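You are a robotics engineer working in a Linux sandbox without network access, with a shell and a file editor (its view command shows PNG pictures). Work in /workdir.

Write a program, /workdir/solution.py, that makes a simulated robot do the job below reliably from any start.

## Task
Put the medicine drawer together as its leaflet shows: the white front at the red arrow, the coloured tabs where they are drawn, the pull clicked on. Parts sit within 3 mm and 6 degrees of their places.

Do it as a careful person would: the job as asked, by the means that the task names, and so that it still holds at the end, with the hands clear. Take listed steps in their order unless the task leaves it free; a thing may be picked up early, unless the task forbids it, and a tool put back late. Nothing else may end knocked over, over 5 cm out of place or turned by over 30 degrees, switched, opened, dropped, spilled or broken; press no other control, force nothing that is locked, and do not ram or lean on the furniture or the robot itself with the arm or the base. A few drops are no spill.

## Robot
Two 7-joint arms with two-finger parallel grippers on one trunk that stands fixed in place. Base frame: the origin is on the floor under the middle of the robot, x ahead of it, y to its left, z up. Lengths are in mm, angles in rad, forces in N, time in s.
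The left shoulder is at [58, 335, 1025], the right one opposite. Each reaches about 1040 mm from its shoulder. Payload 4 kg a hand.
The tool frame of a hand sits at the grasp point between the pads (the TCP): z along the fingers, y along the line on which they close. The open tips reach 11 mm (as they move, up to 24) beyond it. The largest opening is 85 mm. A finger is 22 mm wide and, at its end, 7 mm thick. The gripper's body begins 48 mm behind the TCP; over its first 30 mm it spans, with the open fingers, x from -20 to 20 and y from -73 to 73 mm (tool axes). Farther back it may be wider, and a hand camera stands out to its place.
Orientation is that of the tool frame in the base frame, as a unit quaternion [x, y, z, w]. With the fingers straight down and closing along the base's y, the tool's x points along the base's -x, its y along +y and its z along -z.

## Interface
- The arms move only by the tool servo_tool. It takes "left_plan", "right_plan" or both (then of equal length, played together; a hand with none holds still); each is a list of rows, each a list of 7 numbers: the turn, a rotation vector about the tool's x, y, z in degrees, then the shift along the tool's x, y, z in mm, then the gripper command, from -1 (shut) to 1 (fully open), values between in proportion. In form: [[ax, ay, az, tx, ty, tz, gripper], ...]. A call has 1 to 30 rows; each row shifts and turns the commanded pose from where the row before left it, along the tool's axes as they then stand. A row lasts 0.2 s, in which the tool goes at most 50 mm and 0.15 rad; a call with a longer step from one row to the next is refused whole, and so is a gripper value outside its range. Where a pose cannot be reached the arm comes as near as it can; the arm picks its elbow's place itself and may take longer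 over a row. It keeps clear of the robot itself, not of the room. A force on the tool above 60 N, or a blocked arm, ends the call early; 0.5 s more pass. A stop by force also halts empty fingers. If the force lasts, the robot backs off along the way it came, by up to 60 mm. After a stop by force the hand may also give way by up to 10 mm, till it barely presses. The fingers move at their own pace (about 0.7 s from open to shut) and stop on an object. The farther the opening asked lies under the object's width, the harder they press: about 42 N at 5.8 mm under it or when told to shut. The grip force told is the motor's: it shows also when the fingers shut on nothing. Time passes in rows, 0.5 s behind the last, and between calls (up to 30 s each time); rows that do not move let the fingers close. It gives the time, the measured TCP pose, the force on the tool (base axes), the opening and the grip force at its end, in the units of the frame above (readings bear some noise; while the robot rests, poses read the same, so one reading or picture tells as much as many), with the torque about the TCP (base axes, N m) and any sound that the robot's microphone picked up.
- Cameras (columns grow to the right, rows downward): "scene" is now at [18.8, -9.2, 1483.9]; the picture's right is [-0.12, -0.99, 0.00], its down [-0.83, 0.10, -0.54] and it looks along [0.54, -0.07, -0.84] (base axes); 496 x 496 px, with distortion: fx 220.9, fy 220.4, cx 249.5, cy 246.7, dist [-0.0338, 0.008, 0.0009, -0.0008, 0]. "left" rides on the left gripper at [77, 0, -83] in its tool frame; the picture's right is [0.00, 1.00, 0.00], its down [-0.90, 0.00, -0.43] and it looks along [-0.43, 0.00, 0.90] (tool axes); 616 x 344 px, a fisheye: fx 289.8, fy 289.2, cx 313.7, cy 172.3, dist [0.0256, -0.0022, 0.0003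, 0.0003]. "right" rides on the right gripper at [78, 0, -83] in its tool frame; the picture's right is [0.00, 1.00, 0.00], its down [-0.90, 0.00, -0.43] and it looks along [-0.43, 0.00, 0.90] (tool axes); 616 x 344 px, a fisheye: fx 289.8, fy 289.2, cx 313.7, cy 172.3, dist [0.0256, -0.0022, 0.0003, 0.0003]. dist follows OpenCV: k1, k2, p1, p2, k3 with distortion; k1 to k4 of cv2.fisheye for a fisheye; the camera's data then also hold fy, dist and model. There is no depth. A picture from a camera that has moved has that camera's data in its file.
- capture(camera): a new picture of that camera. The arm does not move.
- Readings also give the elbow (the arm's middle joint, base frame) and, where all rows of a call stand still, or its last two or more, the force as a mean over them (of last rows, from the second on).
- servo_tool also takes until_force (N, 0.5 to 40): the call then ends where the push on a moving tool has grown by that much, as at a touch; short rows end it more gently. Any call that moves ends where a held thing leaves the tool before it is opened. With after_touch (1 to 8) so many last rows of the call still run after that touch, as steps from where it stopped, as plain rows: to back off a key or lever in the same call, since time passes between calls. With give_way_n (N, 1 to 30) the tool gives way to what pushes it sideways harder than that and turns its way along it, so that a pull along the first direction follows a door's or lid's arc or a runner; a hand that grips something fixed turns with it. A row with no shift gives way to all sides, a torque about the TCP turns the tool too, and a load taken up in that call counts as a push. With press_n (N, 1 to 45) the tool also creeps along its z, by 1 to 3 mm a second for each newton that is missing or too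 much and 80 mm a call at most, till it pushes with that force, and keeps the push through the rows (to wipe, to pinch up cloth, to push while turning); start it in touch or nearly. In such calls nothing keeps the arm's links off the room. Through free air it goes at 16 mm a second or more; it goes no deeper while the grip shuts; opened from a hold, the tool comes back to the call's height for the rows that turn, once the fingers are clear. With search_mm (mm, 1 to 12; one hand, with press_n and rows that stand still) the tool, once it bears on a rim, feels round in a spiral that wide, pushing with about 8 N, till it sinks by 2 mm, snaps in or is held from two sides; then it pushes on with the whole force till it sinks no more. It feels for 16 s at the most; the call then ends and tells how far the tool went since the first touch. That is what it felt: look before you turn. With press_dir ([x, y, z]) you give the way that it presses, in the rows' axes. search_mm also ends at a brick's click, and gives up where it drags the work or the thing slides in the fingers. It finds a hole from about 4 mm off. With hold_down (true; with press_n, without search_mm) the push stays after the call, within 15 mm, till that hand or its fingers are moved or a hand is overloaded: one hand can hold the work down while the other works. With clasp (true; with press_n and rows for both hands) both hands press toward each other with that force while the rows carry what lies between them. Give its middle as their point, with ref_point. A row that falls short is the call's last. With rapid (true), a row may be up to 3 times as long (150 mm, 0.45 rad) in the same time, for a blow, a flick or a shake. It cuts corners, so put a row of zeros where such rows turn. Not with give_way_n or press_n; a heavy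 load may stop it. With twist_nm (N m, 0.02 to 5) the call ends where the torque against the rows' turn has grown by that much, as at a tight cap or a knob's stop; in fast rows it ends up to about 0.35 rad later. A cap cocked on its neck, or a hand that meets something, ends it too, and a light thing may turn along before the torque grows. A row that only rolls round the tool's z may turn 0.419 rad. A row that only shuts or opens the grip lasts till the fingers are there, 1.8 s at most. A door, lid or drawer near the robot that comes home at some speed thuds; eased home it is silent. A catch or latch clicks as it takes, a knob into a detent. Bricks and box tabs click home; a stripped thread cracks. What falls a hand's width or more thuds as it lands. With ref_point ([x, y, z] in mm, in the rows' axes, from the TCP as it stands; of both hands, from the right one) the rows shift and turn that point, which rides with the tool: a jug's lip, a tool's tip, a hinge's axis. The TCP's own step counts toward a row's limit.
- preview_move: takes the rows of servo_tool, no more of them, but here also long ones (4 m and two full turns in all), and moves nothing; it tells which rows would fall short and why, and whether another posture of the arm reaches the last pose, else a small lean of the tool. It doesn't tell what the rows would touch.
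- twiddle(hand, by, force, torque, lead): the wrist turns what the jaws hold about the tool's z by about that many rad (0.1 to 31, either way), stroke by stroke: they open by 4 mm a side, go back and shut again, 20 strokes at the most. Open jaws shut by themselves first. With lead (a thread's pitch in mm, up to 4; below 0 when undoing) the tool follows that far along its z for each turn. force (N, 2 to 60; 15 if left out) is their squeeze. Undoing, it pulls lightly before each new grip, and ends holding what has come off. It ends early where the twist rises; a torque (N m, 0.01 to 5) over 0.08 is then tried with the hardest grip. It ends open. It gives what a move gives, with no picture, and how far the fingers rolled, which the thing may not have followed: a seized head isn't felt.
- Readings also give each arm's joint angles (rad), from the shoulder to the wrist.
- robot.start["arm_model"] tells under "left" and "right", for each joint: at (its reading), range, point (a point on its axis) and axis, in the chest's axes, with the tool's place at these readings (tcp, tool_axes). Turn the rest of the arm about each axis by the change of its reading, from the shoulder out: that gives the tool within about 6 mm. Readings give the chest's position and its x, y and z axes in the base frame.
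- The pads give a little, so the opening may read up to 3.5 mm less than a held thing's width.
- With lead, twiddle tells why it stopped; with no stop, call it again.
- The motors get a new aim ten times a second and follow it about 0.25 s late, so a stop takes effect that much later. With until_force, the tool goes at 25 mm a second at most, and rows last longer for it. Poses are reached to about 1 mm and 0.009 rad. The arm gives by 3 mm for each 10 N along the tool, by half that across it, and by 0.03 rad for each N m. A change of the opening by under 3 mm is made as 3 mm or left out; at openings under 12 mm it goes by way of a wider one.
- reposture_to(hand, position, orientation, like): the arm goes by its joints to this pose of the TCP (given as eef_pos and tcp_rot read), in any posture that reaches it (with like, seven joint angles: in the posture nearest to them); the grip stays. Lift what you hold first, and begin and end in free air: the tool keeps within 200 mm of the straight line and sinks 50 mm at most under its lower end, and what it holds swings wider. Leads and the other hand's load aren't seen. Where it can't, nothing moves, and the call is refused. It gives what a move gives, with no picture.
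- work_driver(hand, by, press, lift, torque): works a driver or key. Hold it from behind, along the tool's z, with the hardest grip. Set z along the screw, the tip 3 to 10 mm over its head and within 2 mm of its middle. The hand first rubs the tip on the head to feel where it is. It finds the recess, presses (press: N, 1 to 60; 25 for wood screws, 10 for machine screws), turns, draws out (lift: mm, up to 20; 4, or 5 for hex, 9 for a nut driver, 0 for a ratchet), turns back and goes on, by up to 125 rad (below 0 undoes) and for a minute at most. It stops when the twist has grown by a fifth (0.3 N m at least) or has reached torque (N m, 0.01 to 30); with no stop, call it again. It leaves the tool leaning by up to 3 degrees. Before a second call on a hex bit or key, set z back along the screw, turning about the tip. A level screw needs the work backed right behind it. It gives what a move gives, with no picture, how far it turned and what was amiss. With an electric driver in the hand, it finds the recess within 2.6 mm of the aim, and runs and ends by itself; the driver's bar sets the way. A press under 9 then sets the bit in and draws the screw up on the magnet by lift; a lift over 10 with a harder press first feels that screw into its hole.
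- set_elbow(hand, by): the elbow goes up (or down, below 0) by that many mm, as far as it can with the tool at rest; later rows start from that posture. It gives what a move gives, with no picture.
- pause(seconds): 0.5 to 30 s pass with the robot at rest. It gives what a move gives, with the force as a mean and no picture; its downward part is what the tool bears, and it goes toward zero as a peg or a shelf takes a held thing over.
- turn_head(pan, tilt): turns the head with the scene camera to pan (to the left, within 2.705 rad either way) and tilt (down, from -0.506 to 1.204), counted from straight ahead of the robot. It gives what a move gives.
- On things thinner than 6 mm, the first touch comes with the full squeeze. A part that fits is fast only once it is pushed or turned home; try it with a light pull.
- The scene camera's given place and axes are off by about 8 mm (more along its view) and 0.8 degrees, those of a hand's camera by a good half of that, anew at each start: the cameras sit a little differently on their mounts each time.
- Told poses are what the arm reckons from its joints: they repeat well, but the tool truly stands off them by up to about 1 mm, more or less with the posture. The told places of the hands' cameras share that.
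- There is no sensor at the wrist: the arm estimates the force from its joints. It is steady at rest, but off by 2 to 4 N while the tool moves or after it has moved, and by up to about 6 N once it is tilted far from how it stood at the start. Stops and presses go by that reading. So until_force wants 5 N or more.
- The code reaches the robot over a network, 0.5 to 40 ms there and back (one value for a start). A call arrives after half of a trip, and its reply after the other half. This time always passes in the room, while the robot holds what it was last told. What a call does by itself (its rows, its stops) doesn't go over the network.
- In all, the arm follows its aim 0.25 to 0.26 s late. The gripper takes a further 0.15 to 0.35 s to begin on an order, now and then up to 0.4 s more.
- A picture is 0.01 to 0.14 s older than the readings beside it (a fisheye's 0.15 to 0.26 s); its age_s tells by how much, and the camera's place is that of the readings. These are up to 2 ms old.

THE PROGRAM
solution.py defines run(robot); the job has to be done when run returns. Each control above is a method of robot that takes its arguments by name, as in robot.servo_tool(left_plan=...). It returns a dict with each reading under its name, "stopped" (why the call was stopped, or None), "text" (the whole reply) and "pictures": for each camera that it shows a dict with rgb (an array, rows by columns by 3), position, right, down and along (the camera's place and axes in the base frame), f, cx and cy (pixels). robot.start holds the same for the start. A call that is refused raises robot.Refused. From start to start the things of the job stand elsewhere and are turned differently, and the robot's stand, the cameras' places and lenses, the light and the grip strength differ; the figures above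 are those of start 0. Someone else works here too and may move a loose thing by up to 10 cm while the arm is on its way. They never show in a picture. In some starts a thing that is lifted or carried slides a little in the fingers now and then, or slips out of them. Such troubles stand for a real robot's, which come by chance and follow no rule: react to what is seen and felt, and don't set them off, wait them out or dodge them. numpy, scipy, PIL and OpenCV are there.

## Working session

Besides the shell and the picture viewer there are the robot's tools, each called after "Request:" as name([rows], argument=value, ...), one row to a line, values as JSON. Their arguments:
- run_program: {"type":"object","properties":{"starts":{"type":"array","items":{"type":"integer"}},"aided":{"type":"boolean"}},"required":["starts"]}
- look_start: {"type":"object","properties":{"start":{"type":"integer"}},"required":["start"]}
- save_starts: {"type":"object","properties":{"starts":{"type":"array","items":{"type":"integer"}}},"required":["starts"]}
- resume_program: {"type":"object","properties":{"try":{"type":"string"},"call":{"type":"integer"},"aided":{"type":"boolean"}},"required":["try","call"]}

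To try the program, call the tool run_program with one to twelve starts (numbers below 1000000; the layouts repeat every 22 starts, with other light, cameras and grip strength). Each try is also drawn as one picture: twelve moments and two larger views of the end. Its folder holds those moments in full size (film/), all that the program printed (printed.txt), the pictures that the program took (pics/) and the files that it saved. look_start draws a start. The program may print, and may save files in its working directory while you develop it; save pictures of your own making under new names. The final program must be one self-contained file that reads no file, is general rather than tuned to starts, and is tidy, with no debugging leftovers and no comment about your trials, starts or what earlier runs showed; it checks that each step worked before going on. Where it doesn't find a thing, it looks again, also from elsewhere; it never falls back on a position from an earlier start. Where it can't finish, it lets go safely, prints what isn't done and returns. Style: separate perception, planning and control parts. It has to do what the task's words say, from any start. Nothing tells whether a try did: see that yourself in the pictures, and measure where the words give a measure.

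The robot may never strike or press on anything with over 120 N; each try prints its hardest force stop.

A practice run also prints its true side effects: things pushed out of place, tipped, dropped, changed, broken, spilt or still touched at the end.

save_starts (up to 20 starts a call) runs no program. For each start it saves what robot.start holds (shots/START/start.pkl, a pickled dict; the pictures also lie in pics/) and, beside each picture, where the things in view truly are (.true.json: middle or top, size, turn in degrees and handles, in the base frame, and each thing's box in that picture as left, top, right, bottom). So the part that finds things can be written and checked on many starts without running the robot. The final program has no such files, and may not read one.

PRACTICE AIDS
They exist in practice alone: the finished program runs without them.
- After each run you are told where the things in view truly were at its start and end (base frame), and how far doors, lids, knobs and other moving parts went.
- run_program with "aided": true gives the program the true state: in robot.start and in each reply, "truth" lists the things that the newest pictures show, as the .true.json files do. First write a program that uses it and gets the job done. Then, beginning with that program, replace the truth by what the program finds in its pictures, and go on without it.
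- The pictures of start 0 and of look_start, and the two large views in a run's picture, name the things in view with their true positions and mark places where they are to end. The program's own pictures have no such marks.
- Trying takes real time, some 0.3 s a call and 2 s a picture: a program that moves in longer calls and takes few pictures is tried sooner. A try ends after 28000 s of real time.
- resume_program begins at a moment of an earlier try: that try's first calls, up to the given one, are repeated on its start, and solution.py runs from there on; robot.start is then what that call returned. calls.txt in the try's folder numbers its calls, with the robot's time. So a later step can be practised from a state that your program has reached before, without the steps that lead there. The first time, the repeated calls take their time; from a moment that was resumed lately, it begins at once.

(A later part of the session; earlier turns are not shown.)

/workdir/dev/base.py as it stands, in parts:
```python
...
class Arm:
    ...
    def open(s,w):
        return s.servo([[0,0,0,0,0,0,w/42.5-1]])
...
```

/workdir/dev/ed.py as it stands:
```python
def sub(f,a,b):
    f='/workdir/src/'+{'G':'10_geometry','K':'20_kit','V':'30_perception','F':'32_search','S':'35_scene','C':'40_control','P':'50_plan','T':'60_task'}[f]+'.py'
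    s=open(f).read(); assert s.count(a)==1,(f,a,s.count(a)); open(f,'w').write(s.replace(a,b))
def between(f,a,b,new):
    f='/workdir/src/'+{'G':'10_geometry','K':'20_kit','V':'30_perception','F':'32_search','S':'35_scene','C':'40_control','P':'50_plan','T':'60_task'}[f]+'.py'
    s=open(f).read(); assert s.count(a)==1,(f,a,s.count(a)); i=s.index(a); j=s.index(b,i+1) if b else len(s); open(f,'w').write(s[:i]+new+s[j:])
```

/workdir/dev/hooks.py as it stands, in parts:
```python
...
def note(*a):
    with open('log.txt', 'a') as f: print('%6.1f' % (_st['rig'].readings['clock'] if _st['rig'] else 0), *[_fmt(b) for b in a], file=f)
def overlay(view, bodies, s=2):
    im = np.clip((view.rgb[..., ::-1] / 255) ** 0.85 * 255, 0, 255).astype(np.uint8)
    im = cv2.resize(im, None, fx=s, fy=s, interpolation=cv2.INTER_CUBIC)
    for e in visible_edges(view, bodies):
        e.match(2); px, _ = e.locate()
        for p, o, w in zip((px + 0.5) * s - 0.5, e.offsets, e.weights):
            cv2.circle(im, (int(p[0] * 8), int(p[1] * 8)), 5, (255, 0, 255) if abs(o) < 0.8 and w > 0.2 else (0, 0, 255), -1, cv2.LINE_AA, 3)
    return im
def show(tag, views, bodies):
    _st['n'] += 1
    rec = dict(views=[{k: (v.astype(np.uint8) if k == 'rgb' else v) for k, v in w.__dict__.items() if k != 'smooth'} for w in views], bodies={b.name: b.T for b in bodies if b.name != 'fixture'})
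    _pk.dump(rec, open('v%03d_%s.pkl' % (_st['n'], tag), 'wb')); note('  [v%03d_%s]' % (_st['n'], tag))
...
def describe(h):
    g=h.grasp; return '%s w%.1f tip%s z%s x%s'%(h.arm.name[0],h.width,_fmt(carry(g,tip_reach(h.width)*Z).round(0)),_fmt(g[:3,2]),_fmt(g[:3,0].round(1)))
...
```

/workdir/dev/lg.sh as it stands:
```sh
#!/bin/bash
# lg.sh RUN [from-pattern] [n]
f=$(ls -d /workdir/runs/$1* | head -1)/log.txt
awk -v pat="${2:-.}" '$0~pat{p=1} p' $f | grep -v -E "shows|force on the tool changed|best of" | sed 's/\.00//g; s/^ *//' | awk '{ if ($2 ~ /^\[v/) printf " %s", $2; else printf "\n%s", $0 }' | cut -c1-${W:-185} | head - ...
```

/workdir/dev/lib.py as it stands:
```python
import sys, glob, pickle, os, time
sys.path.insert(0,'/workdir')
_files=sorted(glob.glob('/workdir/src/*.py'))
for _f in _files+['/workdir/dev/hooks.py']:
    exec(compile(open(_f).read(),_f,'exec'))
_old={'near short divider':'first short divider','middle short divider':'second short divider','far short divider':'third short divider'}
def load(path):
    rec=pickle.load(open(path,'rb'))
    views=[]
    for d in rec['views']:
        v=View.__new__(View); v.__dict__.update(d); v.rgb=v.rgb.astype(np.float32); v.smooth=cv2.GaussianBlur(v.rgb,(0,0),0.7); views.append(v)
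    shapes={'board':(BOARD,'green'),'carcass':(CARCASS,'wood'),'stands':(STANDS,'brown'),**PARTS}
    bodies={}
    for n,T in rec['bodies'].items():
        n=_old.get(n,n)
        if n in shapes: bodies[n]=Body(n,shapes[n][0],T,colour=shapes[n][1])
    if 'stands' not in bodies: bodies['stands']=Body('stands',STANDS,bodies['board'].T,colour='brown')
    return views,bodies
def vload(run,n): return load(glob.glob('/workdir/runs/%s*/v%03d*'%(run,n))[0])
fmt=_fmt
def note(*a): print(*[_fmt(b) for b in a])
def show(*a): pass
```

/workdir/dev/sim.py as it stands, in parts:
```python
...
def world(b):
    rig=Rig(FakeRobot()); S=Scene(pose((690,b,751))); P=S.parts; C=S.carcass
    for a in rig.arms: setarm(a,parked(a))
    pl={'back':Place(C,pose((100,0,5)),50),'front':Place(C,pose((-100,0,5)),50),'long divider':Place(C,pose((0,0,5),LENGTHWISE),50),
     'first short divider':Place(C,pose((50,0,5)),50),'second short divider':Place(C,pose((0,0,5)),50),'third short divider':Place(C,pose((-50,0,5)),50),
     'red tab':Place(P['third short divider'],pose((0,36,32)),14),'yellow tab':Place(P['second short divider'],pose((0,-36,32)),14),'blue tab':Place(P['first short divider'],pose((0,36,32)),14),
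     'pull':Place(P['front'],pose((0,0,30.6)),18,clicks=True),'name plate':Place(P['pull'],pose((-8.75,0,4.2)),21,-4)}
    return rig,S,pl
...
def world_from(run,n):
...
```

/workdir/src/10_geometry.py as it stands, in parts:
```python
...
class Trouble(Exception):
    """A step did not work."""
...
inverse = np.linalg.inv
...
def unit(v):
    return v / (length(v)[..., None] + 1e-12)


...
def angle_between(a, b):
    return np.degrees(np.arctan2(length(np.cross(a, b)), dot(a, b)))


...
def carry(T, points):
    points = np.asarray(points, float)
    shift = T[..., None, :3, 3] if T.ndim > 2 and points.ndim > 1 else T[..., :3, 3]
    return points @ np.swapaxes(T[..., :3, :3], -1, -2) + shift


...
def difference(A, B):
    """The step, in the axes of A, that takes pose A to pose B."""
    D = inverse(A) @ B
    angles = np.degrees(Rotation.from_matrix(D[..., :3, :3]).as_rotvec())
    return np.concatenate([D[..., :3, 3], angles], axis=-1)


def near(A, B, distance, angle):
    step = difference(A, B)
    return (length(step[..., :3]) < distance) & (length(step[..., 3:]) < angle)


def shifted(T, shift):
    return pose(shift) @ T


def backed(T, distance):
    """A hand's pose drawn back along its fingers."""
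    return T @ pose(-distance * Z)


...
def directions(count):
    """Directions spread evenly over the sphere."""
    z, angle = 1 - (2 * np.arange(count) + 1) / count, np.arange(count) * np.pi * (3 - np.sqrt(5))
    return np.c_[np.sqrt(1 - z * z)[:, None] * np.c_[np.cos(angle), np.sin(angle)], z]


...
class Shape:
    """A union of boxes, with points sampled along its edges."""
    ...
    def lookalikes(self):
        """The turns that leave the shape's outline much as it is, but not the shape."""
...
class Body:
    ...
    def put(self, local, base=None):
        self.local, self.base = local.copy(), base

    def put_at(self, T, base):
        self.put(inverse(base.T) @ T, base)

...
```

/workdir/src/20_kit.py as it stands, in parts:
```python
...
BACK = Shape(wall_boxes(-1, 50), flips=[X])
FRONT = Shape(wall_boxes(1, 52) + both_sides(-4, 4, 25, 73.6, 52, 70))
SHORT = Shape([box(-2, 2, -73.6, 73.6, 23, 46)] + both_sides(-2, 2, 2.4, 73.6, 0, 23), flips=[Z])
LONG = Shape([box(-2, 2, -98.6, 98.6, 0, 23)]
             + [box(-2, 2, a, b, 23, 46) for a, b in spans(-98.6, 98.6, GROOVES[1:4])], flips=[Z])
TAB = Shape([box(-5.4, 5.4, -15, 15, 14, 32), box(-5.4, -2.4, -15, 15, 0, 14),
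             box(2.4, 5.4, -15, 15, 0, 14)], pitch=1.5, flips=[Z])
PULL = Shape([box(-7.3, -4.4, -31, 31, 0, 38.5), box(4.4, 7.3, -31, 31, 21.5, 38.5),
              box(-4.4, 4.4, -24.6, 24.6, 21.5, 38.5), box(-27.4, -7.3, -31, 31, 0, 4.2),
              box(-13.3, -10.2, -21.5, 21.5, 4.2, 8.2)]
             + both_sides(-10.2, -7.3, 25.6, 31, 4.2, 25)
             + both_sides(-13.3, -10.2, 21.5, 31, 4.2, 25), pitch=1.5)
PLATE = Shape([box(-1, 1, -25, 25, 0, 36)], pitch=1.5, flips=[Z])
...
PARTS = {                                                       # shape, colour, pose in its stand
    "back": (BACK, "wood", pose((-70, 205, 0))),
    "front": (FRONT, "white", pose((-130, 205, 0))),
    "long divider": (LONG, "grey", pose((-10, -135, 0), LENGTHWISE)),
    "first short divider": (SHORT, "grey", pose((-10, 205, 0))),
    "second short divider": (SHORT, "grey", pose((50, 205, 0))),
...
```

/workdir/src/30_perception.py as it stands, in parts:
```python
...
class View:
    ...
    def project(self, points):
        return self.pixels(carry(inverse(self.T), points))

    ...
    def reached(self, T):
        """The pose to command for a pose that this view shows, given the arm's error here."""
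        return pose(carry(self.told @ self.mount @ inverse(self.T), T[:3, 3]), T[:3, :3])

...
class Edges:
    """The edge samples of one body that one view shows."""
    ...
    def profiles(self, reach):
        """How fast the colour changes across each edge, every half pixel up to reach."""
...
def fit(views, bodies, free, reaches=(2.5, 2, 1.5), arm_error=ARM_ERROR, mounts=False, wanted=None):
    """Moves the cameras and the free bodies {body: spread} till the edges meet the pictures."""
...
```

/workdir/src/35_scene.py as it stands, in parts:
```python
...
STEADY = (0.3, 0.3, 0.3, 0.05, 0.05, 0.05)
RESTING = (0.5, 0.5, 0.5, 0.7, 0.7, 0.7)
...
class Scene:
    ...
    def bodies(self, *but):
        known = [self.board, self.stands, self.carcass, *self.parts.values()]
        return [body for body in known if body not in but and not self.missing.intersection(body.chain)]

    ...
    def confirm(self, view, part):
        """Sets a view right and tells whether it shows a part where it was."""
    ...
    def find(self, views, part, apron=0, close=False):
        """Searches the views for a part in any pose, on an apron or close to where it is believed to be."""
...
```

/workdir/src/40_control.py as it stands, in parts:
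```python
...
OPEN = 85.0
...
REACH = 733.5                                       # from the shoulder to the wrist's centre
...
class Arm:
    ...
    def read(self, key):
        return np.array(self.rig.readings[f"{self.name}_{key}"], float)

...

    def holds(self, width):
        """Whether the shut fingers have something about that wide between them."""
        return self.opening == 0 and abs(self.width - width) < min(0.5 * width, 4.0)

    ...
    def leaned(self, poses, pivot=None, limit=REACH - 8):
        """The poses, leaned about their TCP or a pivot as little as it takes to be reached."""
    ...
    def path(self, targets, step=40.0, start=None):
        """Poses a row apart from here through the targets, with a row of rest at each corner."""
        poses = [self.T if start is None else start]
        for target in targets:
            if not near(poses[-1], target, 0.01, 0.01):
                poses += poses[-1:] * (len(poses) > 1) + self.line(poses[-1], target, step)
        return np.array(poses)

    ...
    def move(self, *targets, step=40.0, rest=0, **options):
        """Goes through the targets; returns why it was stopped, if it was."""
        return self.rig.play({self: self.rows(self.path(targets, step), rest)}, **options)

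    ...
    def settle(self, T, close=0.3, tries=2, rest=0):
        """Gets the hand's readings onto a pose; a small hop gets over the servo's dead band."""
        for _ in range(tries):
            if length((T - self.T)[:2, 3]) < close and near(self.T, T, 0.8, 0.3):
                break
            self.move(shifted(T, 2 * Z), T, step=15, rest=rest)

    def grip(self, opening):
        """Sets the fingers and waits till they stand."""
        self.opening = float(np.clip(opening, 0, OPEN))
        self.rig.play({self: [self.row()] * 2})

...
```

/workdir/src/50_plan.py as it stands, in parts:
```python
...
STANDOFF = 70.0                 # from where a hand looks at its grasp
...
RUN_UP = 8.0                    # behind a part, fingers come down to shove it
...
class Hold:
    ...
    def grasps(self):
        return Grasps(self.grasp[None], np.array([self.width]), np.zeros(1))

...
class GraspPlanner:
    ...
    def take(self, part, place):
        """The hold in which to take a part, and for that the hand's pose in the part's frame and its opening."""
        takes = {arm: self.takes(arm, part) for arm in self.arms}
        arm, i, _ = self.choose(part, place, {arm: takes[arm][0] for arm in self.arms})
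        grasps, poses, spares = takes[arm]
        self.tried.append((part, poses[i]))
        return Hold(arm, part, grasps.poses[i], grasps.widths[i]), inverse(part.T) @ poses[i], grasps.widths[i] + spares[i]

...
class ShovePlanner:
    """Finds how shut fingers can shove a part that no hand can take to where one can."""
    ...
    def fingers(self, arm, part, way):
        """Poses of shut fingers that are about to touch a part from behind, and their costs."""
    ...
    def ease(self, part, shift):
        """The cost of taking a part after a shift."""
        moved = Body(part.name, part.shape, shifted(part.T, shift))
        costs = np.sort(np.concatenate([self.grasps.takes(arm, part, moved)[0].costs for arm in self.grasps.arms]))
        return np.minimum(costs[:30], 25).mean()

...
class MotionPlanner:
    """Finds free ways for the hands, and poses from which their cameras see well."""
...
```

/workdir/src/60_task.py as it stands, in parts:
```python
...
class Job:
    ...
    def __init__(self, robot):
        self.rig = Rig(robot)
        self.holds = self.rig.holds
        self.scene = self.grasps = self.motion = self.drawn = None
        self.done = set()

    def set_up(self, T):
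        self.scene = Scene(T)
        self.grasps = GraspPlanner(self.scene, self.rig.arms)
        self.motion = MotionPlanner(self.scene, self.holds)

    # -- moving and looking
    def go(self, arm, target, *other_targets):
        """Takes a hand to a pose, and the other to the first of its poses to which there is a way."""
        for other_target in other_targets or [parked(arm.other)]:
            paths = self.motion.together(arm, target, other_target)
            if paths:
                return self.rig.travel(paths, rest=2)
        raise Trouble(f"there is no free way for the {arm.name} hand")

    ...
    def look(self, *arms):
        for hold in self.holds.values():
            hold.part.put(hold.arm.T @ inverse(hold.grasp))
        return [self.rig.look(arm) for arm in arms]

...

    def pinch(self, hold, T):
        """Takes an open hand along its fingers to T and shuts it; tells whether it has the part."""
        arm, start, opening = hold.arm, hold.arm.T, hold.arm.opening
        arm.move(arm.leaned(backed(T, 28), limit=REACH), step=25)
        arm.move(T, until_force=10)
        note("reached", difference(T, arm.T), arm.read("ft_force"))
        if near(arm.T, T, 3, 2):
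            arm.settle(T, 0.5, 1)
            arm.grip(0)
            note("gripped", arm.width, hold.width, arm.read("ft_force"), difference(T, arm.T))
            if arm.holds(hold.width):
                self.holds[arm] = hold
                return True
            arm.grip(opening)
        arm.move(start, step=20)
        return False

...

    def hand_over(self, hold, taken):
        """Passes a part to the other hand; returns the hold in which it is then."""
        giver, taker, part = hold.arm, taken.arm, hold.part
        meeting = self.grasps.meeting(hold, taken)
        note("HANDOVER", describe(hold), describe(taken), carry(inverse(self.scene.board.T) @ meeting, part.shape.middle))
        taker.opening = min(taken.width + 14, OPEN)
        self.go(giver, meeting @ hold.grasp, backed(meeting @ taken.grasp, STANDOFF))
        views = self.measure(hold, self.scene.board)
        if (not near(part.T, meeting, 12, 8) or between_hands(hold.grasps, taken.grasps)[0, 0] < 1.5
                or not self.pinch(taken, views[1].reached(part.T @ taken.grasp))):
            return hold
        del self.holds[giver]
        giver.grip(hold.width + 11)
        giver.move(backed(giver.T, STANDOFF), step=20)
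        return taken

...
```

```bash
cd /workdir/dev && python3 - <<'E'
from ed import *
sub('P','return np.minimum(costs[:30], 25).mean()','return np.minimum(costs[:30], 25 + shift[0] / 10).mean()')
between('T','    def pinch(self, hold, T):','    def hand_over','''    def pinch(self, hold, T, slack=0.0):
        """Takes an open hand along its fingers to T and shuts it; tells whether it has the part."""
        arm, start, opening = hold.arm, hold.arm.T, hold.arm.opening
        arm.move(arm.leaned(backed(T, 28), limit=REACH), step=25)
        arm.move(T, until_force=10)
        note("reached", difference(T, arm.T), arm.read("ft_force"))
        if near(arm.T, T, 3, 2):
            arm.settle(T, 0.5, 1)
            arm.grip(0)
            note("gripped", arm.width, hold.width, arm.read("ft_force"), difference(T, arm.T))
            if arm.holds(hold.width, slack):
                self.holds[arm] = hold
                return True
            arm.grip(opening)
        arm.move(start, step=20)
        return False

    def approach(self, arm, part, local):
        """Brings a hand before a pose in a part's frame and sees that the part is still there; returns the view."""
        self.go(arm, arm.leaned(backed(part.T @ local, STANDOFF)))
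        view, = self.look(arm)
        there = self.scene.confirm(view, part)
        show("pick", [view], self.scene.bodies())
        if not there:
            raise Trouble(f"the {part.name} is no longer where it was")
        return view

    def pick(self, part, place):
        """Takes a part from where it stands or lies."""
        hold, local, opening = self.grasps.take(part, place)
        arm, skewed = hold.arm, angle_between(local[:3, 2], hold.grasp[:3, 2]) > 5
        note("PICK", part.name, describe(hold), opening - hold.width, "skew", angle_between(local[:3, 2], hold.grasp[:3, 2]))
        arm.opening = min(opening, OPEN)
        view = self.approach(arm, part, local)
        if not self.pinch(hold, backed(view.reached(part.T @ local), -1.0 * (hold.width > 20)), 10.0 * skewed):
            raise Trouble(f"the fingers did not get hold of the {part.name}")
        if not skewed:
            hold.grasp = inverse(view.reached(part.T)) @ arm.T
        if arm.move(arm.leaned(shifted(arm.T, 22 * Z), limit=REACH), until_force=20):
            raise Trouble(f"the {part.name} is caught on something")
        note("lifted", arm.width)
        return hold

    def shove(self, part):
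        """Shoves a part that can't be taken as it lies with the shut fingers."""
        arm, touch, shift = self.shoves.shove(part)
        local, arm.opening = inverse(part.T) @ shifted(touch, -RUN_UP * unit(shift)), 0
        start = self.approach(arm, part, local).reached(part.T @ local)
        arm.move(arm.leaned(backed(start, 28), limit=REACH), step=25)
        if not arm.move(start, until_force=8) or near(arm.T, start, 1.5, 1):
            arm.move(shifted(start, RUN_UP * unit(shift) + shift), until_force=8)
            gone = max((arm.T - start)[:3, 3] @ unit(shift) - RUN_UP, 0)
            note("shoved", gone, arm.read("ft_force"))
            part.put_at(shifted(part.T, gone * unit(shift)), self.scene.board)
            arm.move(shifted(arm.T, -3 * unit(shift)))
        arm.move(arm.leaned(backed(arm.T, STANDOFF), limit=REACH), step=20)

''')
sub('C','''    def holds(self, width):
        """Whether the shut fingers have something about that wide between them."""
        return self.opening == 0 and abs(self.width - width) < min(0.5 * width, 4.0)''','''    def holds(self, width, slack=0.0):
        """Whether the shut fingers have something about that wide, or wider by slack, between them."""
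        return self.opening == 0 and abs(self.width - width - slack / 2) < min(0.5 * width, 4.0) + slack / 2''')
sub('T','self.scene = self.grasps = self.motion = self.drawn = None','self.scene = self.grasps = self.shoves = self.motion = self.drawn = None')
sub('T','''        self.motion = MotionPlanner(self.scene, self.holds)
''','''        self.shoves = ShovePlanner(self.scene, self.grasps)
        self.motion = MotionPlanner(self.scene, self.holds)
''')
E
cd /workdir; W=200 dev/lg.sh 024_start10 "OWN DROP back" 75 | grep -v follow
```

```text
62.5 OWN DROP back [693.70 192.20 899]
62.5 TROUBLE own drop
64.4 checkpoint at call 24 [v004_search]
73.5 FIND back 5708 0.93 0.97 -0.36 [-20.90 168.43 6.45 1.74 -74.57 1.62]
92.5 FIND back 3016 0.85 0.96 -0.03 [-20.87 168.33 4.18 1.45 -72.46 1.41]
92.5 rest 17.53 []
92.5 plans [inf inf 15.70]
92.5 PICK back l w50.3 tip[-10 -56 22] z[-0.96 0 -0.28] x[-0 -1 0] 22 [v006_pick]
106.3 reached [0.43 -0.13 0.11 0.07 0.13 0.10] [1.40 -0.80 -0.50]
108.3 gripped 49.60 50.30 [0.90 -0.90 -0.30] [0.52 -0.01 -0.39 0.07 0.13 -0.06]
109.8 plans [inf 12.52]
109.8 HANDOVER l w50.3 tip[-10 -57 22] z[-0.96 -0 -0.28] x[0 -1 -0] r w8.0 tip[0 27 0] z[0 -0.87 0.50] x[0 -0.50 -0.90] [-40 190 115]
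119.5 in fingers [0.49 0.25 0.27 0.31 0.16 0.14 0.16 0.29 0.49 0.30 0.22 0.17 0.18 0.41 0.27 0.19 0.41 0.41 0.28 0.45 0.50 0.24 0.44 0.48 0.27]
119.5 measure [0.39 0.47] [-2.39 -0.11 -0.92 -0.27 1.19 0.48] base [0.52 0.62] [v007_held]
130.7 reached [0.24 0.03 -0.15 0.15 0.24 -0.22] [-1.50 -0.70 -2.70]
133.2 gripped 8.30 8 [-2.60 -0.70 -2.20] [0.16 -0.42 0.05 -0.43 0.20 0.31]
135.8 plans [3.39]
146.0 in fingers [0.73]
146.0 measure [0.78 0.71] [0.70 -0.68 -3.01 -1.03 -0.91 -0.05] base [0.87 0.76] [v008_held]
149.9 in fingers [0.71]
149.9 measure [0.71 0.70] [-0.04 0.13 0.34 -0.11 -0.01 0.04] base [0.83 0.74] [v009_held]
149.9 miss [-0.30 -0.95 0.14 -0.15 0.07 -0.10]
156.6 lowered [1 6.82 39.94 0.91 -0.71 0.09] [-1.10 -0.60 -0.40]
160.6 in fingers [0.27 0.13 0.16 0.16 0.12 0.15 0.66]
160.6 measure [0.71 0.63] [-0.46 -13.06 -7.20 -15.04 0.48 0.02] base [0.82 0.72] [v010_held]
160.6 miss [-0.39 -13.26 -7.45 -15.37 0.36 -0.31]
166.9 in fingers [0.73]
166.9 measure [0.76 0.72] [-0.50 -0.21 0.17 -0.08 0.21 0.24] base [0.75 0.74] [v011_held]
166.9 miss [-0.82 0.09 0.04 -0.05 -0.01 -0.27]
172.5 lowered [0.93 -0.55 49.69 0.12 -0.43 -0.39] [-3 1.10 0.80]
173.2 plans [inf 9.67]
173.2 HANDOVER r w8.0 tip[0 -29 53] z[0 0.97 -0.24] x[0 0.20 1] l w8.0 tip[0 5 46] z[0 -0.87 -0.50] x[0 -0.50 0.90] [-40 190 80]
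178.3 in fingers [0.74]
178.3 measure [0.78 0.71] [0.96 0.77 0.06 0.02 0.12 -0.19] base [0.70 0.72] [v012_held]
182.1 reached [0.71 0.49 -0.52 0.23 0.15 -0.07] [-1.50 0.60 0.40]
184.5 gripped 8 8 [-1.60 1.50 2.10] [-0.11 -0.47 -0.20 -0.25 0.04 0.09]
187.2 plans [3.27]
191.2 in fingers [0.73]
191.2 measure [0.87 0.68] [0.03 -0.80 -0.26 0.08 -0.06 0.09] base [0.81 0.83] [v013_held]
195.2 in fingers [0.77]
195.2 measure [0.92 0.71] [0.09 -0.17 0.05 -0.12 -0.10 0.04] base [0.83 0.83] [v014_held]
195.2 miss [-0.07 -0.31 -0.81 0.09 0.06 0.20]
203.3 lowered [0.29 -1 0.31 -0.39 -0.33 0.34] [-2.70 1 3.90]
206.6 in place [0.75]
206.6 SEATED back True [-0.03 -0.09 0.02 0.08 -0.18 0.21] [v015_done]
206.6 checkpoint at call 101
206.6 plans [1.15 1.08]
206.6 PICK front r w8.0 tip[0 1 30] z[0 0.26 -0.97] x[0 1 0.30] 22 [v016_pick]
214.8 reached [-0.57 0.83 0.31 0.06 -0.14 0.24] [1.50 0.70 -1]
217.7 gripped 8 8 [-0.80 0 -0.10] [0.76 -0.07 -0.79 -0.40 0.35 0.02]
219.1 plans [0.68]
221.4 OWN DROP front [575 117.80 896.50]
221.4 TROUBLE own drop
223.3 checkpoint at call 111 [v017_search]
231.8 FIND front 6245 0.82 0.94 0.16 [-106.17 97.55 10.50 -103.02 27.33 107.37]
252.5 FIND front 3269 0.80 0.97 0.03 [-106.60 98.15 10.51 -103.21 27.42 107]
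252.5 rest 6.26 [-0.30]
252.5 plans [inf inf 7.80]
252.5 PICK front l w70.0 tip[4 48 35] z[1 0 0] x[0 1 0] 22 [v019_pick]
267.4 reached [-0.60 0.35 -0.26 -0.21 0.09 -0.30] [1.50 -0.30 -0.20]
270.5 gripped 70 70 [1.30 -1.20 -0.90] [0.06 -0.11 -0.25 0.23 -0.23 0.34]
271.9 plans [inf 6.20]
271.9 HANDOVER l w70.0 tip[4 48 35] z[1 -0 -0] x[0 1 0] r w8.0 tip[0 1 30] z[0 0.26 -0.97] x[0 1 0.30] [-40 190 115]
282.9 short of [1.75 2.43 0.28 -0.01 -0.10 0.38]
284.0 in fingers [0.77]
284.0 measure [0.80 0.72] [1.36 -0.71 -0.14 0.12 0.49 0.03] base [0.70 0.69] [v020_held]
287.6 reached [-0.92 0.50 0.97 0.04 0.25 0.27] [-0.20 -1.40 -0.90]
290.1 gripped 8 8 [-1.60 0.40 1.70] [0.18 -0.35 -0.44 0.04 -0.14 -0.06]
```

```bash
cd /workdir/dev && cat > crops.py <<'E'
# crops.py out.png RUN part n n n ... : raw crops round a part (add 'o' as last arg for overlay)
from lib import *
ov=sys.argv[-1]=='o'; ims=[]
for n in sys.argv[4:len(sys.argv)-ov]:
    views,B=vload(sys.argv[2],int(n)); part=[b for k,b in B.items() if sys.argv[3] in k][0]
    for v in views:
        px=v.project(part.corners); c=(px.min(0)+px.max(0))/2; r=max((px.max(0)-px.min(0)).max()/2*1.1,30); s=160/r
        im=overlay(v,list(B.values()) if ov else [],s); M=np.float32([[1,0,160-c[0]*s],[0,1,160-c[1]*s]])
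        im=cv2.warpAffine(im,M,(320,320)); cv2.putText(im,n,(3,14),0,0.5,(0,255,255),1); ims.append(im)
while len(ims)%4: ims.append(ims[0]*0)
cv2.imwrite(sys.argv[1],np.vstack([np.hstack(ims[i:i+4]) for i in range(0,len(ims),4)]))
E
python3 crops.py /tmp/a.png 024_start10 back 5 7 13 && python3 crops.py /tmp/b.png 024_start10 front 18 20 21 && python3 -c "
import cv2,numpy as np
cv2.imwrite('/tmp/a.png',np.vstack([cv2.imread('/tmp/a.png'),cv2.imread('/tmp/b.png')]))"
```

```text
(no output)
```

View /tmp/a.png

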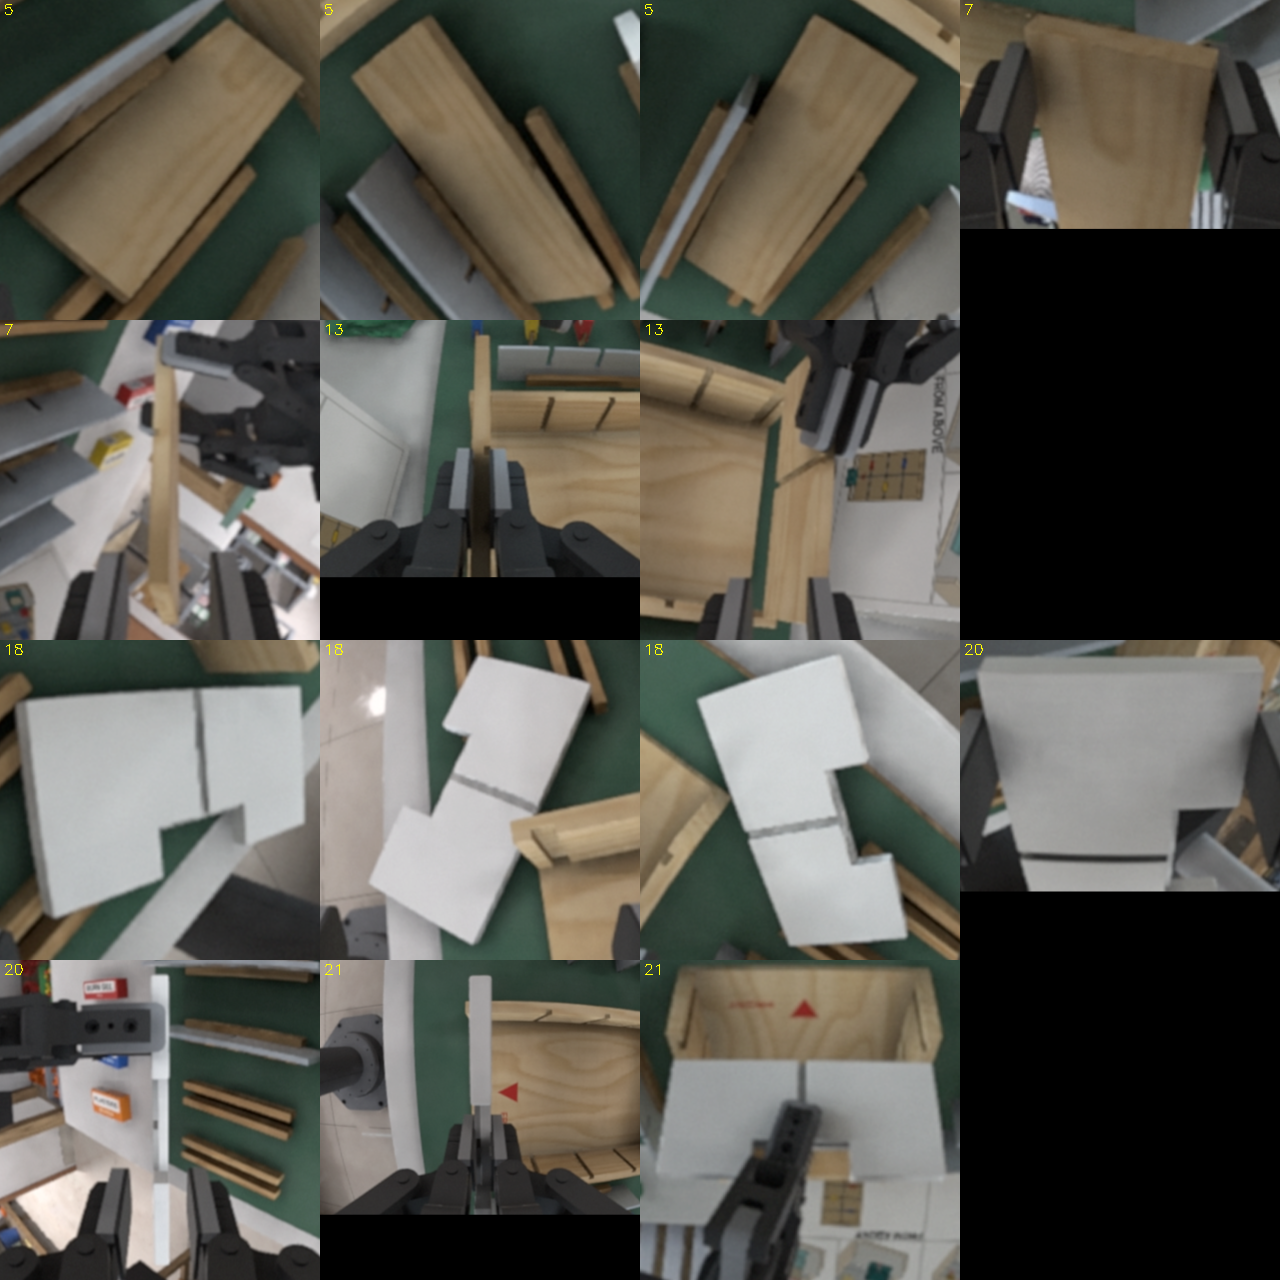

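```bash
cd /workdir/dev && grep -E "best of|FIND" ../runs/024_start10/log.txt | sed -n 5,8p; grep -E "best of|FIND third|v0.._close" ../runs/024_start3/log.txt | grep -B2 "FIND third" | head -9;  grep -E "best of|FIND blue|v0.._close" ../runs/024_start0/log.txt | grep -B2 "FIND blue" | sed -n 1,14p; python3 -c "
from lib import *
for n,s in (('back',BACK),('front',FRONT),('short',SHORT),('long',LONG),('tab',TAB),('pull',PULL),('plate',PLATE)): print(n,[fmt(difference(np.eye(4),T)[3:].round()) for T in s.lookalikes()])"
```

```text
 231.8 best of [2297.01 2069.08 1909.26 1897.12 2299.19] [0.81 0.52 0.63 0.61 0.82]
 231.8 FIND front 6245 0.82 0.94 0.16 [-106.17 97.55 10.50 -103.02 27.33 107.37]
 252.5 best of [4666.81 5420.55 4698.12 4043.86 4008.97 4687.20 5436.12] [0.31 0.76 0.21 0.26 0.24 0.28 0.80]
 252.5 FIND front 3269 0.80 0.97 0.03 [-106.60 98.15 10.51 -103.21 27.42 107.00]
 223.5 best of [3180.12 3147.17 2916.31 2748.38 2968.95 3331.98] [0.50 0.56 0.42 0.41 0.47 0.71]
 371.1 best of [1555.48 1146.36 1524.58 1343.27 1423.37] [0.82 0.58 0.77 0.69 0.66]
 371.1 FIND third short divider 4889 0.82 0.94 -0.55 [-4.12 99.23 46.94 -30.20 88.60 -10.89]
 391.3   [v035_close]
 391.3 best of [2491.38 2107.53 1577.23 2430.75 2637.05] [0.41 0.34 0.29 0.39 0.61]
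 391.3 FIND third short divider 2342 0.61 0.93 1.41 [-3.81 99.10 49.42 -30.07 87.96 -10.26]
 529.5 best of [699.86 424.10 453.90 620.76] [0.67 0.35 0.62 0.57]
 529.5 FIND third short divider 3544 0.67 0.90 -2.01 [-152.63 -150.08 48.05 2.03 178.36 -4.99]
 549.2   [v046_close]
 233.7 best of [1496.20 1423.73 1495.66] [0.89 0.79 0.89]
 381.1 best of [188.48 152.37 176.50 192.98] [0.84 0.71 0.71 0.80]
 381.1 FIND blue tab 308 0.80 0.91 -1.01 [126.84 -102.37 4.43 1.93 -89.83 2.23]
 402.6   [v047_close]
 411.7 best of [175.33 161.91 186.68 178.99 205.94] [0.91 0.66 0.86 0.86 0.90]
 411.7 FIND blue tab 287 0.90 0.89 -1.72 [67.63 -108.71 4.37 0.23 -90.44 -2.52]
 431.9   [v049_close]
 431.9 best of [952.22 836.67 871.17 976.20 972.24] [0.76 0.52 0.60 0.76 0.77]
 431.9 FIND blue tab 282 0.76 0.94 0.09 [68.07 -110.25 5.98 126.32 -4.01 -128.06]
 546.9 best of [116.55 154.96 176.27 192.02] [0.43 0.55 0.61 0.64]
 546.9 FIND blue tab 244 0.64 0.90 -1.46 [39.98 111.45 30.94 178.73 -2.51 1.61]
 567.9   [v061_close]
 567.9 best of [686.48 608.88 598.58 592.51 684.11] [0.58 0.52 0.48 0.43 0.57]
 567.9 FIND blue tab 203 0.58 0.94 0.13 [40.26 110.02 32.35 -1.76 -179.07 0.78]
back ['[0.00 0.00 0.00]', '[0.00 180.00 0.00]']
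front ['[0.00 0.00 0.00]', '[180.00 0.00 0.00]', '[0.00 180.00 0.00]', '[0.00 0.00 180.00]']
short ['[0.00 0.00 0.00]', '[180.00 0.00 0.00]']
long ['[0.00 0.00 0.00]', '[180.00 0.00 0.00]']
tab ['[0.00 0.00 0.00]', '[90.00 0.00 0.00]', '[-90.00 -0.00 -0.00]', '[180.00 0.00 0.00]']
pull ['[0.00 0.00 0.00]', '[0.00 90.00 0.00]', '[-0.00 -90.00 -0.00]', '[180.00 0.00 0.00]', '[0.00 180.00 0.00]', '[0.00 0.00 180.00]', '[127.00 0.00 127.00]', '[127.00 0.00 -127.00]']
plate ['[0.00 0.00 0.00]', '[180.00 0.00 0.00]']
```

```bash
cd /workdir/dev && cat > alike.py <<'E'
from sim import *
import lib; lib.note=note=lambda *a:0
@functools.cache
def telltale(shape):
    own=np.c_[shape.points,4*shape.directions]; odd=np.zeros(len(own),bool)
    for F in shape.lookalikes()[1:]:
        other=np.c_[carry(F,shape.points),4*np.abs(shape.directions@F[:3,:3].T)]
        odd|=cKDTree(other).query(own)[0]>1.7
    t=Shape(shape.boxes); t.points,t.directions=shape.points[odd],shape.directions[odd]; return t
def scores(views,bodies,part):
    T0=part.T; out=[]; shape=part.shape
    for F in shape.lookalikes():
        part.put(T0@F)
        fit(views,bodies,{part:RESTING},(2,1.5),STEADY,wanted=[part])
        part.shape=telltale(shape); s=n=0
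        for v in views:
            e=Edges(v,part,bodies)
            if len(e.points):
                _,ch=e.profiles(1); c=ch.max(1); s+=(np.clip(c/12,0,1)-0.5).sum(); n+=len(c)
        part.shape=shape; out.append('%.0f/%d'%(s,n))
    part.put(T0); return ' '.join(out)
for d in sorted(glob.glob('/workdir/runs/'+sys.argv[1]+'*')):
    name=None; strayed=set(); line=''
    for l in open(d+'/log.txt'):
        for k in PARTS:
            if 'PICK '+k in l: name=k
            if 'FIND '+k in l: name=k; strayed.add(k)
        if 'PICK' in l and (name in strayed or len(sys.argv)>2): print(os.path.basename(d)[4:],name[:9],line) if 0 else 0
        if '[v' in l and ('_held' in l or '_close' in l) and name and (name in strayed or len(sys.argv)>2) and name not in('pull','name plate'):
            n=int(l.split('[v')[1][:3]); views,B=vload(os.path.basename(d),n)
            if name not in B: continue
            if '_close' in l:
                rig,S,pl,views=world_from(os.path.basename(d),n); p=S.parts[name]; S.missing.add(p)
                if not S.find(views,p,1,close=True): continue
                r=scores(views,S.bodies(),p)
            else: r=scores(views,list(B.values()),B[name])
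            print(os.path.basename(d)[9:],name[:9],n,l.split('_')[1][0],r,flush=True)
E
export OMP_NUM_THREADS=1; (timeout 550 python3 alike.py 024_start[03] > /tmp/c0.txt 2>&1 & timeout 550 python3 alike.py 024_start1[07] > /tmp/c1.txt 2>&1; wait); cat /tmp/c0.txt /tmp/c1.txt | awk '{k=$1" "$2; if(k!=p) printf "\n%s:",k; p=k; $1="";$2=""; sub(/^ +[a-z]+ /," "); printf " |%s",$0}' | sed 's/  */ /g' | cut -c1-420
```

```text
0 second: | 27 c 25/50 6/90 | 29 h 13/28 -1/16 | 30 h 14/28 -1/13
0 blue: | 49 c 40/98 33/93 45/112 57/134 | 51 h -5/48 10/74 9/47 24/60 | 52 h -7/40 45/113 44/145 86/179 | 53 h -1/38 37/115 48/145 84/179 | 54 h 8/59 37/115 48/145 91/191 | 55 h -2/38 37/115 48/145 83/180 | 56 h -0/38 36/115 50/145 84/179 | 57 h 9/59 51/136 50/147 91/191 | 58 h 8/59 46/135 49/148 87/192 | 59 h 6/59 41/136 50/147 85/192 | 61 c 94/238 32/143 18/169 -3/82 | 64 c 44/122 37/143 33/97 32/122 | 66 h 16/47 
3 long: | 13 c 111/274 -2/240 | 15 h 40/90 -32/90 | 16 h 40/90 -31/90
3 first: | 20 c 40/84 -15/83 | 22 h 10/19 8/50 | 23 h 15/30 1/54 | 24 h 15/30 1/54 | 25 h 13/29 3/54 | 26 h 6/30 1/54 | 27 h 15/30 1/54
3 third: | 35 c -19/83 42/85 | 37 h -9/24 11/29 | 38 h -5/30 13/32 | 39 h -12/40 13/32 | 40 h -10/40 10/32 | 41 h -12/40 11/32 | 42 h -10/40 11/41 | 43 h -9/40 10/32 | 44 h -8/30 18/41 | 46 c 37/89 -5/78 | 48 h 1/2 13/33 | 49 h 14/28 -4/17 | 50 h 12/28 -2/13
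3 yellow: | 59 c 63/145 -4/49 40/252 -18/145 | 65 c 53/134 12/71 50/230 2/176 | 66 c 59/138 38/237 10/86 -9/181 | 67 c 60/138 10/87 38/220 -10/180
10 back: | 5 c 3/9 -69/192 | 7 h 3/7 16/46 | 8 h 35/73 1/33 | 9 h 36/73 -1/33 | 10 h 33/72 -1/15 | 11 h 35/72 -1/15 | 12 h 8/16 1/15 | 13 h 32/69 2/10 | 14 h 32/69 3/10
10 front: | 18 c 106/220 -59/259 -6/447 199/407 | 20 h 33/91 13/67 11/67 35/92 | 21 h 29/72 -9/80 -1/86 53/106 | 22 h 30/73 -14/81 -7/87 52/107
10 long: | 34 c 116/260 -14/224 | 36 h 38/80 -21/81 | 37 h 38/80 -19/80 | 38 h 39/82 -18/80 | 39 h 40/82 -19/81 | 40 h 40/82 -18/81 | 41 h 44/101 -21/77 | 42 h 43/93 -20/77 | 43 h 24/61 -21/77 | 44 h 31/67 -21/80 | 45 h 40/84 -11/103 | 46 h 38/78 -7/100 | 48 c 111/259 -15/223 | 50 h 51/106 -22/85 | 51 h 47/98 -24/82 | 52 h 28/65 -23/80 | 53 h 30/70 -24/83 | 54 h 26/55 -21/85 | 55 h 27/57 -22/87 | 56 h 28/59 -22/87 | 
17 back: | 5 c 87/176 7/21 | 7 h 19/48 2/8 | 8 h 47/99 3/18 | 9 h 43/86 4/18 | 10 h 43/86 4/18
17 front: | 14 c 173/439 -7/432 -40/243 87/254 | 16 h 62/141 28/159 0/136 33/89 | 17 h 75/154 42/167 43/172 63/139 | 19 c 127/258 -50/275 -99/461 64/443 | 21 h 40/86 11/96 -2/133 24/145 | 22 h 105/254 28/203 0/165 63/214 | 23 h 107/253 32/202 3/165 65/216
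17 long: | 27 c 106/267 -15/156 | 29 h 42/96 -22/88 | 30 h 39/94 -21/87
17 third: | 42 c 33/68 5/86 | 45 c 53/106 -17/102 | 48 c 50/101 -24/104 | 51 c 23/77 -3/90 | 53 h 8/38 -6/32 | 54 h 1/28 -3/21
17 yellow: | 63 c 44/96 38/93 35/93 37/96 | 65 h 6/12 -2/89 0/60 2/120 | 66 h 29/62 -10/84 1/170 -16/189 | 67 h 29/62 -13/80 4/169 -28/174
```

```bash
cd /workdir && W=170 dev/lg.sh 024_start6 "^ 281" 130 | grep -v -E "follow|in fingers|plans|rest|checkpoint" | sed 's/\([0-9]\)\.\([0-9]\)[0-9]/\1.\2/g; s/base \[[^]]*\]//' | cut -c1-120 | head -75
```

```text
281.7 HANDOVER l w46.0 tip[3 25 22] z[0.8 -0.5 -0] x[-0.5 -0.9 0] r w4.0 tip[0 -24 24] z[0 -0.2 -0.9] x[0 -1 0.3] [-40 -
290.8 measure [0.7 0.9] [0.5 -2.6 -2.3 -0.3 -0.2 -0.1]  [v021_held]
294.4 reached [0.6 -0.4 0.3 -0.1 -0.1 0.2] [-0.2 -1.6 0.7]
297.0 gripped 4.2 4 [-1.4 -0.7 0.9] [-0.9 0.0 -0.7 0.2 0.2 -0.0]
308.1 measure [0.6 0.8] [-0.1 -2.2 -0.2 0.1 -0.0 0.0]  [v022_held]
312.1 measure [0.7 0.6] [-0.1 0.2 0.5 0.3 0.4 -0.4]  [v023_held]
312.1 miss [-0.3 0.1 0.4 0.4 0.5 -0.3]
319.5 lowered [0.9 -0.9 29.1 -0.6 -0.1 -0.1] [-0.7 1.4 1.1]
323.4 measure [0.7 0.7] [-0.5 -6.6 -3.5 -14.3 -0.2 0.5]  [v024_held]
323.4 miss [-0.3 -8.1 -3.3 -14.2 -0.1 0.6]
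331.4 measure [0.7 0.6] [0.2 0.4 -0.7 -0.1 -0.1 0]  [v025_held]
331.4 miss [0.2 -0.3 -0.5 -0.0 -0.0 0.2]
338.5 lowered [-0.0 -2.6 31.6 -0.2 -0.4 0.3] [0 1.2 1.2]
341.0 measure [0.7 0.7] [-0.2 -7.3 -4.7 -14.7 0.2 -0.0]  [v026_held]
341.0 miss [-0.1 -8.2 -4.3 -14.6 0.2 0.1]
348.6 measure [0.6 0.5] [0.1 -0.1 -0.7 0.2 -0.0 0.0]  [v027_held]
348.6 miss [-0.9 -3.5 -1.4 -9.6 -4.1 -1.3]
352.8 measure [0.5 0.6] [-0.1 0.1 0.5 0.0 0.2 -0.1]  [v028_held]
352.8 miss [0.5 -2.7 1.6 -9.4 -4 -1.0]
359.7 lowered [1.3 -1.9 31.4 -8.5 -3.6 -1.1] [2.1 -0.1 -0.1]
360.6 TROUBLE there is no free way for the right hand
377.9 FIND long divider 3487 0.6 0.9 -0.5 [-21.0 -3.1 75.8 -116.8 118.3 -12.2] [v030_close]
397.6 FIND long divider 1831 0.7 0.9 -1.3 [-9.6 -0.4 32.5 15.0 -9.1 -90.1]
397.6 PICK long divider r w4.0 tip[0 -0 21] z[0 -0 -1] x[0 1 -0] 22 [v031_pick]
412.7 reached [-1.4 -0.1 -0.4 -0.0 -0.3 0.1] [-0.3 2.3 1.7]
415.3 gripped 4.2 4 [-0.5 1.8 1.6] [1.1 0.1 0.0 -0.0 0.1 0.1]
417.9     > servo_tool stopped in row 3 (right hand): the held thing left the tool; the commanded pose is now the measur
417.9 DROP at [[669.8 -34.7 903.6] [506.8 374.5 1001.2]]
417.9 TROUBLE the part slipped out of the fingers
427.6 FIND long divider 3443 0.7 0.9 0.1 [-8.2 -2.1 31.6 -11.8 -12.1 88.8] [v033_close]
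447.5 FIND long divider 1786 0.7 0.9 -1.1 [-9.4 -1.7 31.8 -11.9 -12.1 88.8]
447.5 PICK long divider r w4.0 tip[0 8 21] z[0 -0 -1] x[0 -1 0] 22 [v034_pick]
463.2 reached [0.3 -0.0 0.3 -0.1 0.0 0.2] [-0.8 2.5 -0.3]
464.7 gripped 4.2 4 [-0.5 2.2 -0.2] [0.2 -0.2 0.4 -0.1 0.0 0.2]
469.6 measure [0.6 0.7] [0.0 -0.3 -1.6 0.0 0.1 -0.2]  [v035_held]
473.6 measure [0.6 0.6] [-0.4 0.0 0.3 0.0 0.3 0.0]  [v036_held]
473.6 miss [-0.4 -0.0 0.2 0 0.2 0.1]
480.0 lowered [0.7 -1.2 21.5 -0.6 -0.2 -0.0] [1.6 0.5 2.2]
484.2 measure [0.8 0.7] [-0.1 -5.4 4.1 -14.2 -0.0 -0.0]  [v037_held]
484.2 miss [0.1 -8.4 4.0 -14.1 0.3 -0.2]
492.4 measure [0.8 0.6] [0.1 -0.2 -0.5 0.0 0.1 0.1]  [v038_held]
492.4 miss [0.2 -1.1 -0.8 -3.4 -1.5 0.0]
496.4 measure [0.8 0.6] [0.0 0.2 -0.2 -0.0 -0.0 0.0]  [v039_held]
496.4 miss [-0.3 0.0 -1.1 -3.5 -1.4 -0.3]
502.7 lowered [1.7 -6.1 26.4 -4.2 -1.4 -0.2] [1 1.8 -0.3]
512.3 measure [0.7 0.8] [-0.0 5.4 3.1 9.5 0.4 -0.0]  [v040_held]
520.0 measure [0.8 0.7] [-0.2 -0.1 -0.2 0.0 -0.3 -0.0]  [v041_held]
520.0 miss [-0.2 0.4 0.0 0.1 -0.2 -0.2]
525.5 lowered [-0.1 -0.1 49.4 -0.3 0.0 0.0] [0.5 1.2 0.7]
527.7 measure [0.8 0.6] [-0.2 -0.3 -0.2 -0.1 0.4 -0.0]  [v042_held]
527.7 miss [-0.4 -0.1 -0.3 -0.0 0.6 -0.0]
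533.2 lowered [0.1 -1.4 49.0 -0.6 0.1 0.0] [-0.8 2 1.6]
536.9 measure [0.8 0.7] [-0.0 0.1 -0.3 -0.0 0.2 0.0]  [v043_held]
536.9 miss [-0.4 0.3 0.0 0.0 0.4 -0.1]
542.3 lowered [0.3 -0.6 48.9 -0.5 -0 -0.1] [-0.7 2.3 2.5]
546.1 measure [0.8 0.7] [0.0 -0.1 0.2 0.0 0.0 -0.0]  [v044_held]
546.1 miss [0.8 0.4 0.1 0.0 0.0 -0.1]
551.5 lowered [-0.5 -0.6 48.9 -0.6 -0.0 0.3] [-1.4 0.7 0.8]
555.2 measure [0.8 0.7] [-0.2 0.1 0.0 -0.0 -0.0 -0.0]  [v045_held]
555.2 miss [0.2 -0.1 -0.3 -0.2 -0.0 0.0]
562.5 lowered [0.8 -1.7 26.6 -1.6 -0.2 0.2] [0 1.2 0.6]
566.5 measure [0.8 0.7] [0.0 -5.9 -1.1 -13.5 -0.1 -0.1]  [v046_held]
566.5 miss [-0.2 -5.7 -1.3 -13.2 -0.0 0.1]
573.6 measure [0.8 0.7] [0.0 -0.1 0.3 -0.1 0.2 0.0]  [v047_held]
573.6 miss [0.3 -0.1 -0.2 -0.1 0.3 -0.2]
580.9 lowered [1.7 -4.3 26.2 -1.3 -0.5 0.0] [0.3 1.2 3.1]
581.8 TROUBLE the long divider does not go in
606.6 FIND long divider 2929 0.6 0.9 -8.0 [-147.3 283.6 9.0 66.7 52.9 -59.0]
606.6 FIND long divider 422 0.1 0.6 5.0 [-75.8 256.4 31.4 -39.2 20.7 108.8]
606.6 FIND long divider 378 0.0 0.5 0.7 [153.1 -293.8 -6.9 33.6 1.3 174.6] [v049_search]
638.1 FIND long divider 6925 0.6 0.9 -8.1 [-147.2 283.6 8.9 57 -71.7 87.6]
638.1 FIND long divider 2750 0.2 0.4 -1.6 [-53.2 273.2 51.3 -88.2 22.3 81.5]
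638.1 FIND long divider 2455 0.3 0.6 -2.5 [-39.9 -359.8 -1.4 -77.3 67.4 67.3] [v050_close]
678.4 FIND long divider 749 0.1 0.7 1.4 [-12.5 -350.8 23.2 -95.1 -97.6 -46.8]
```

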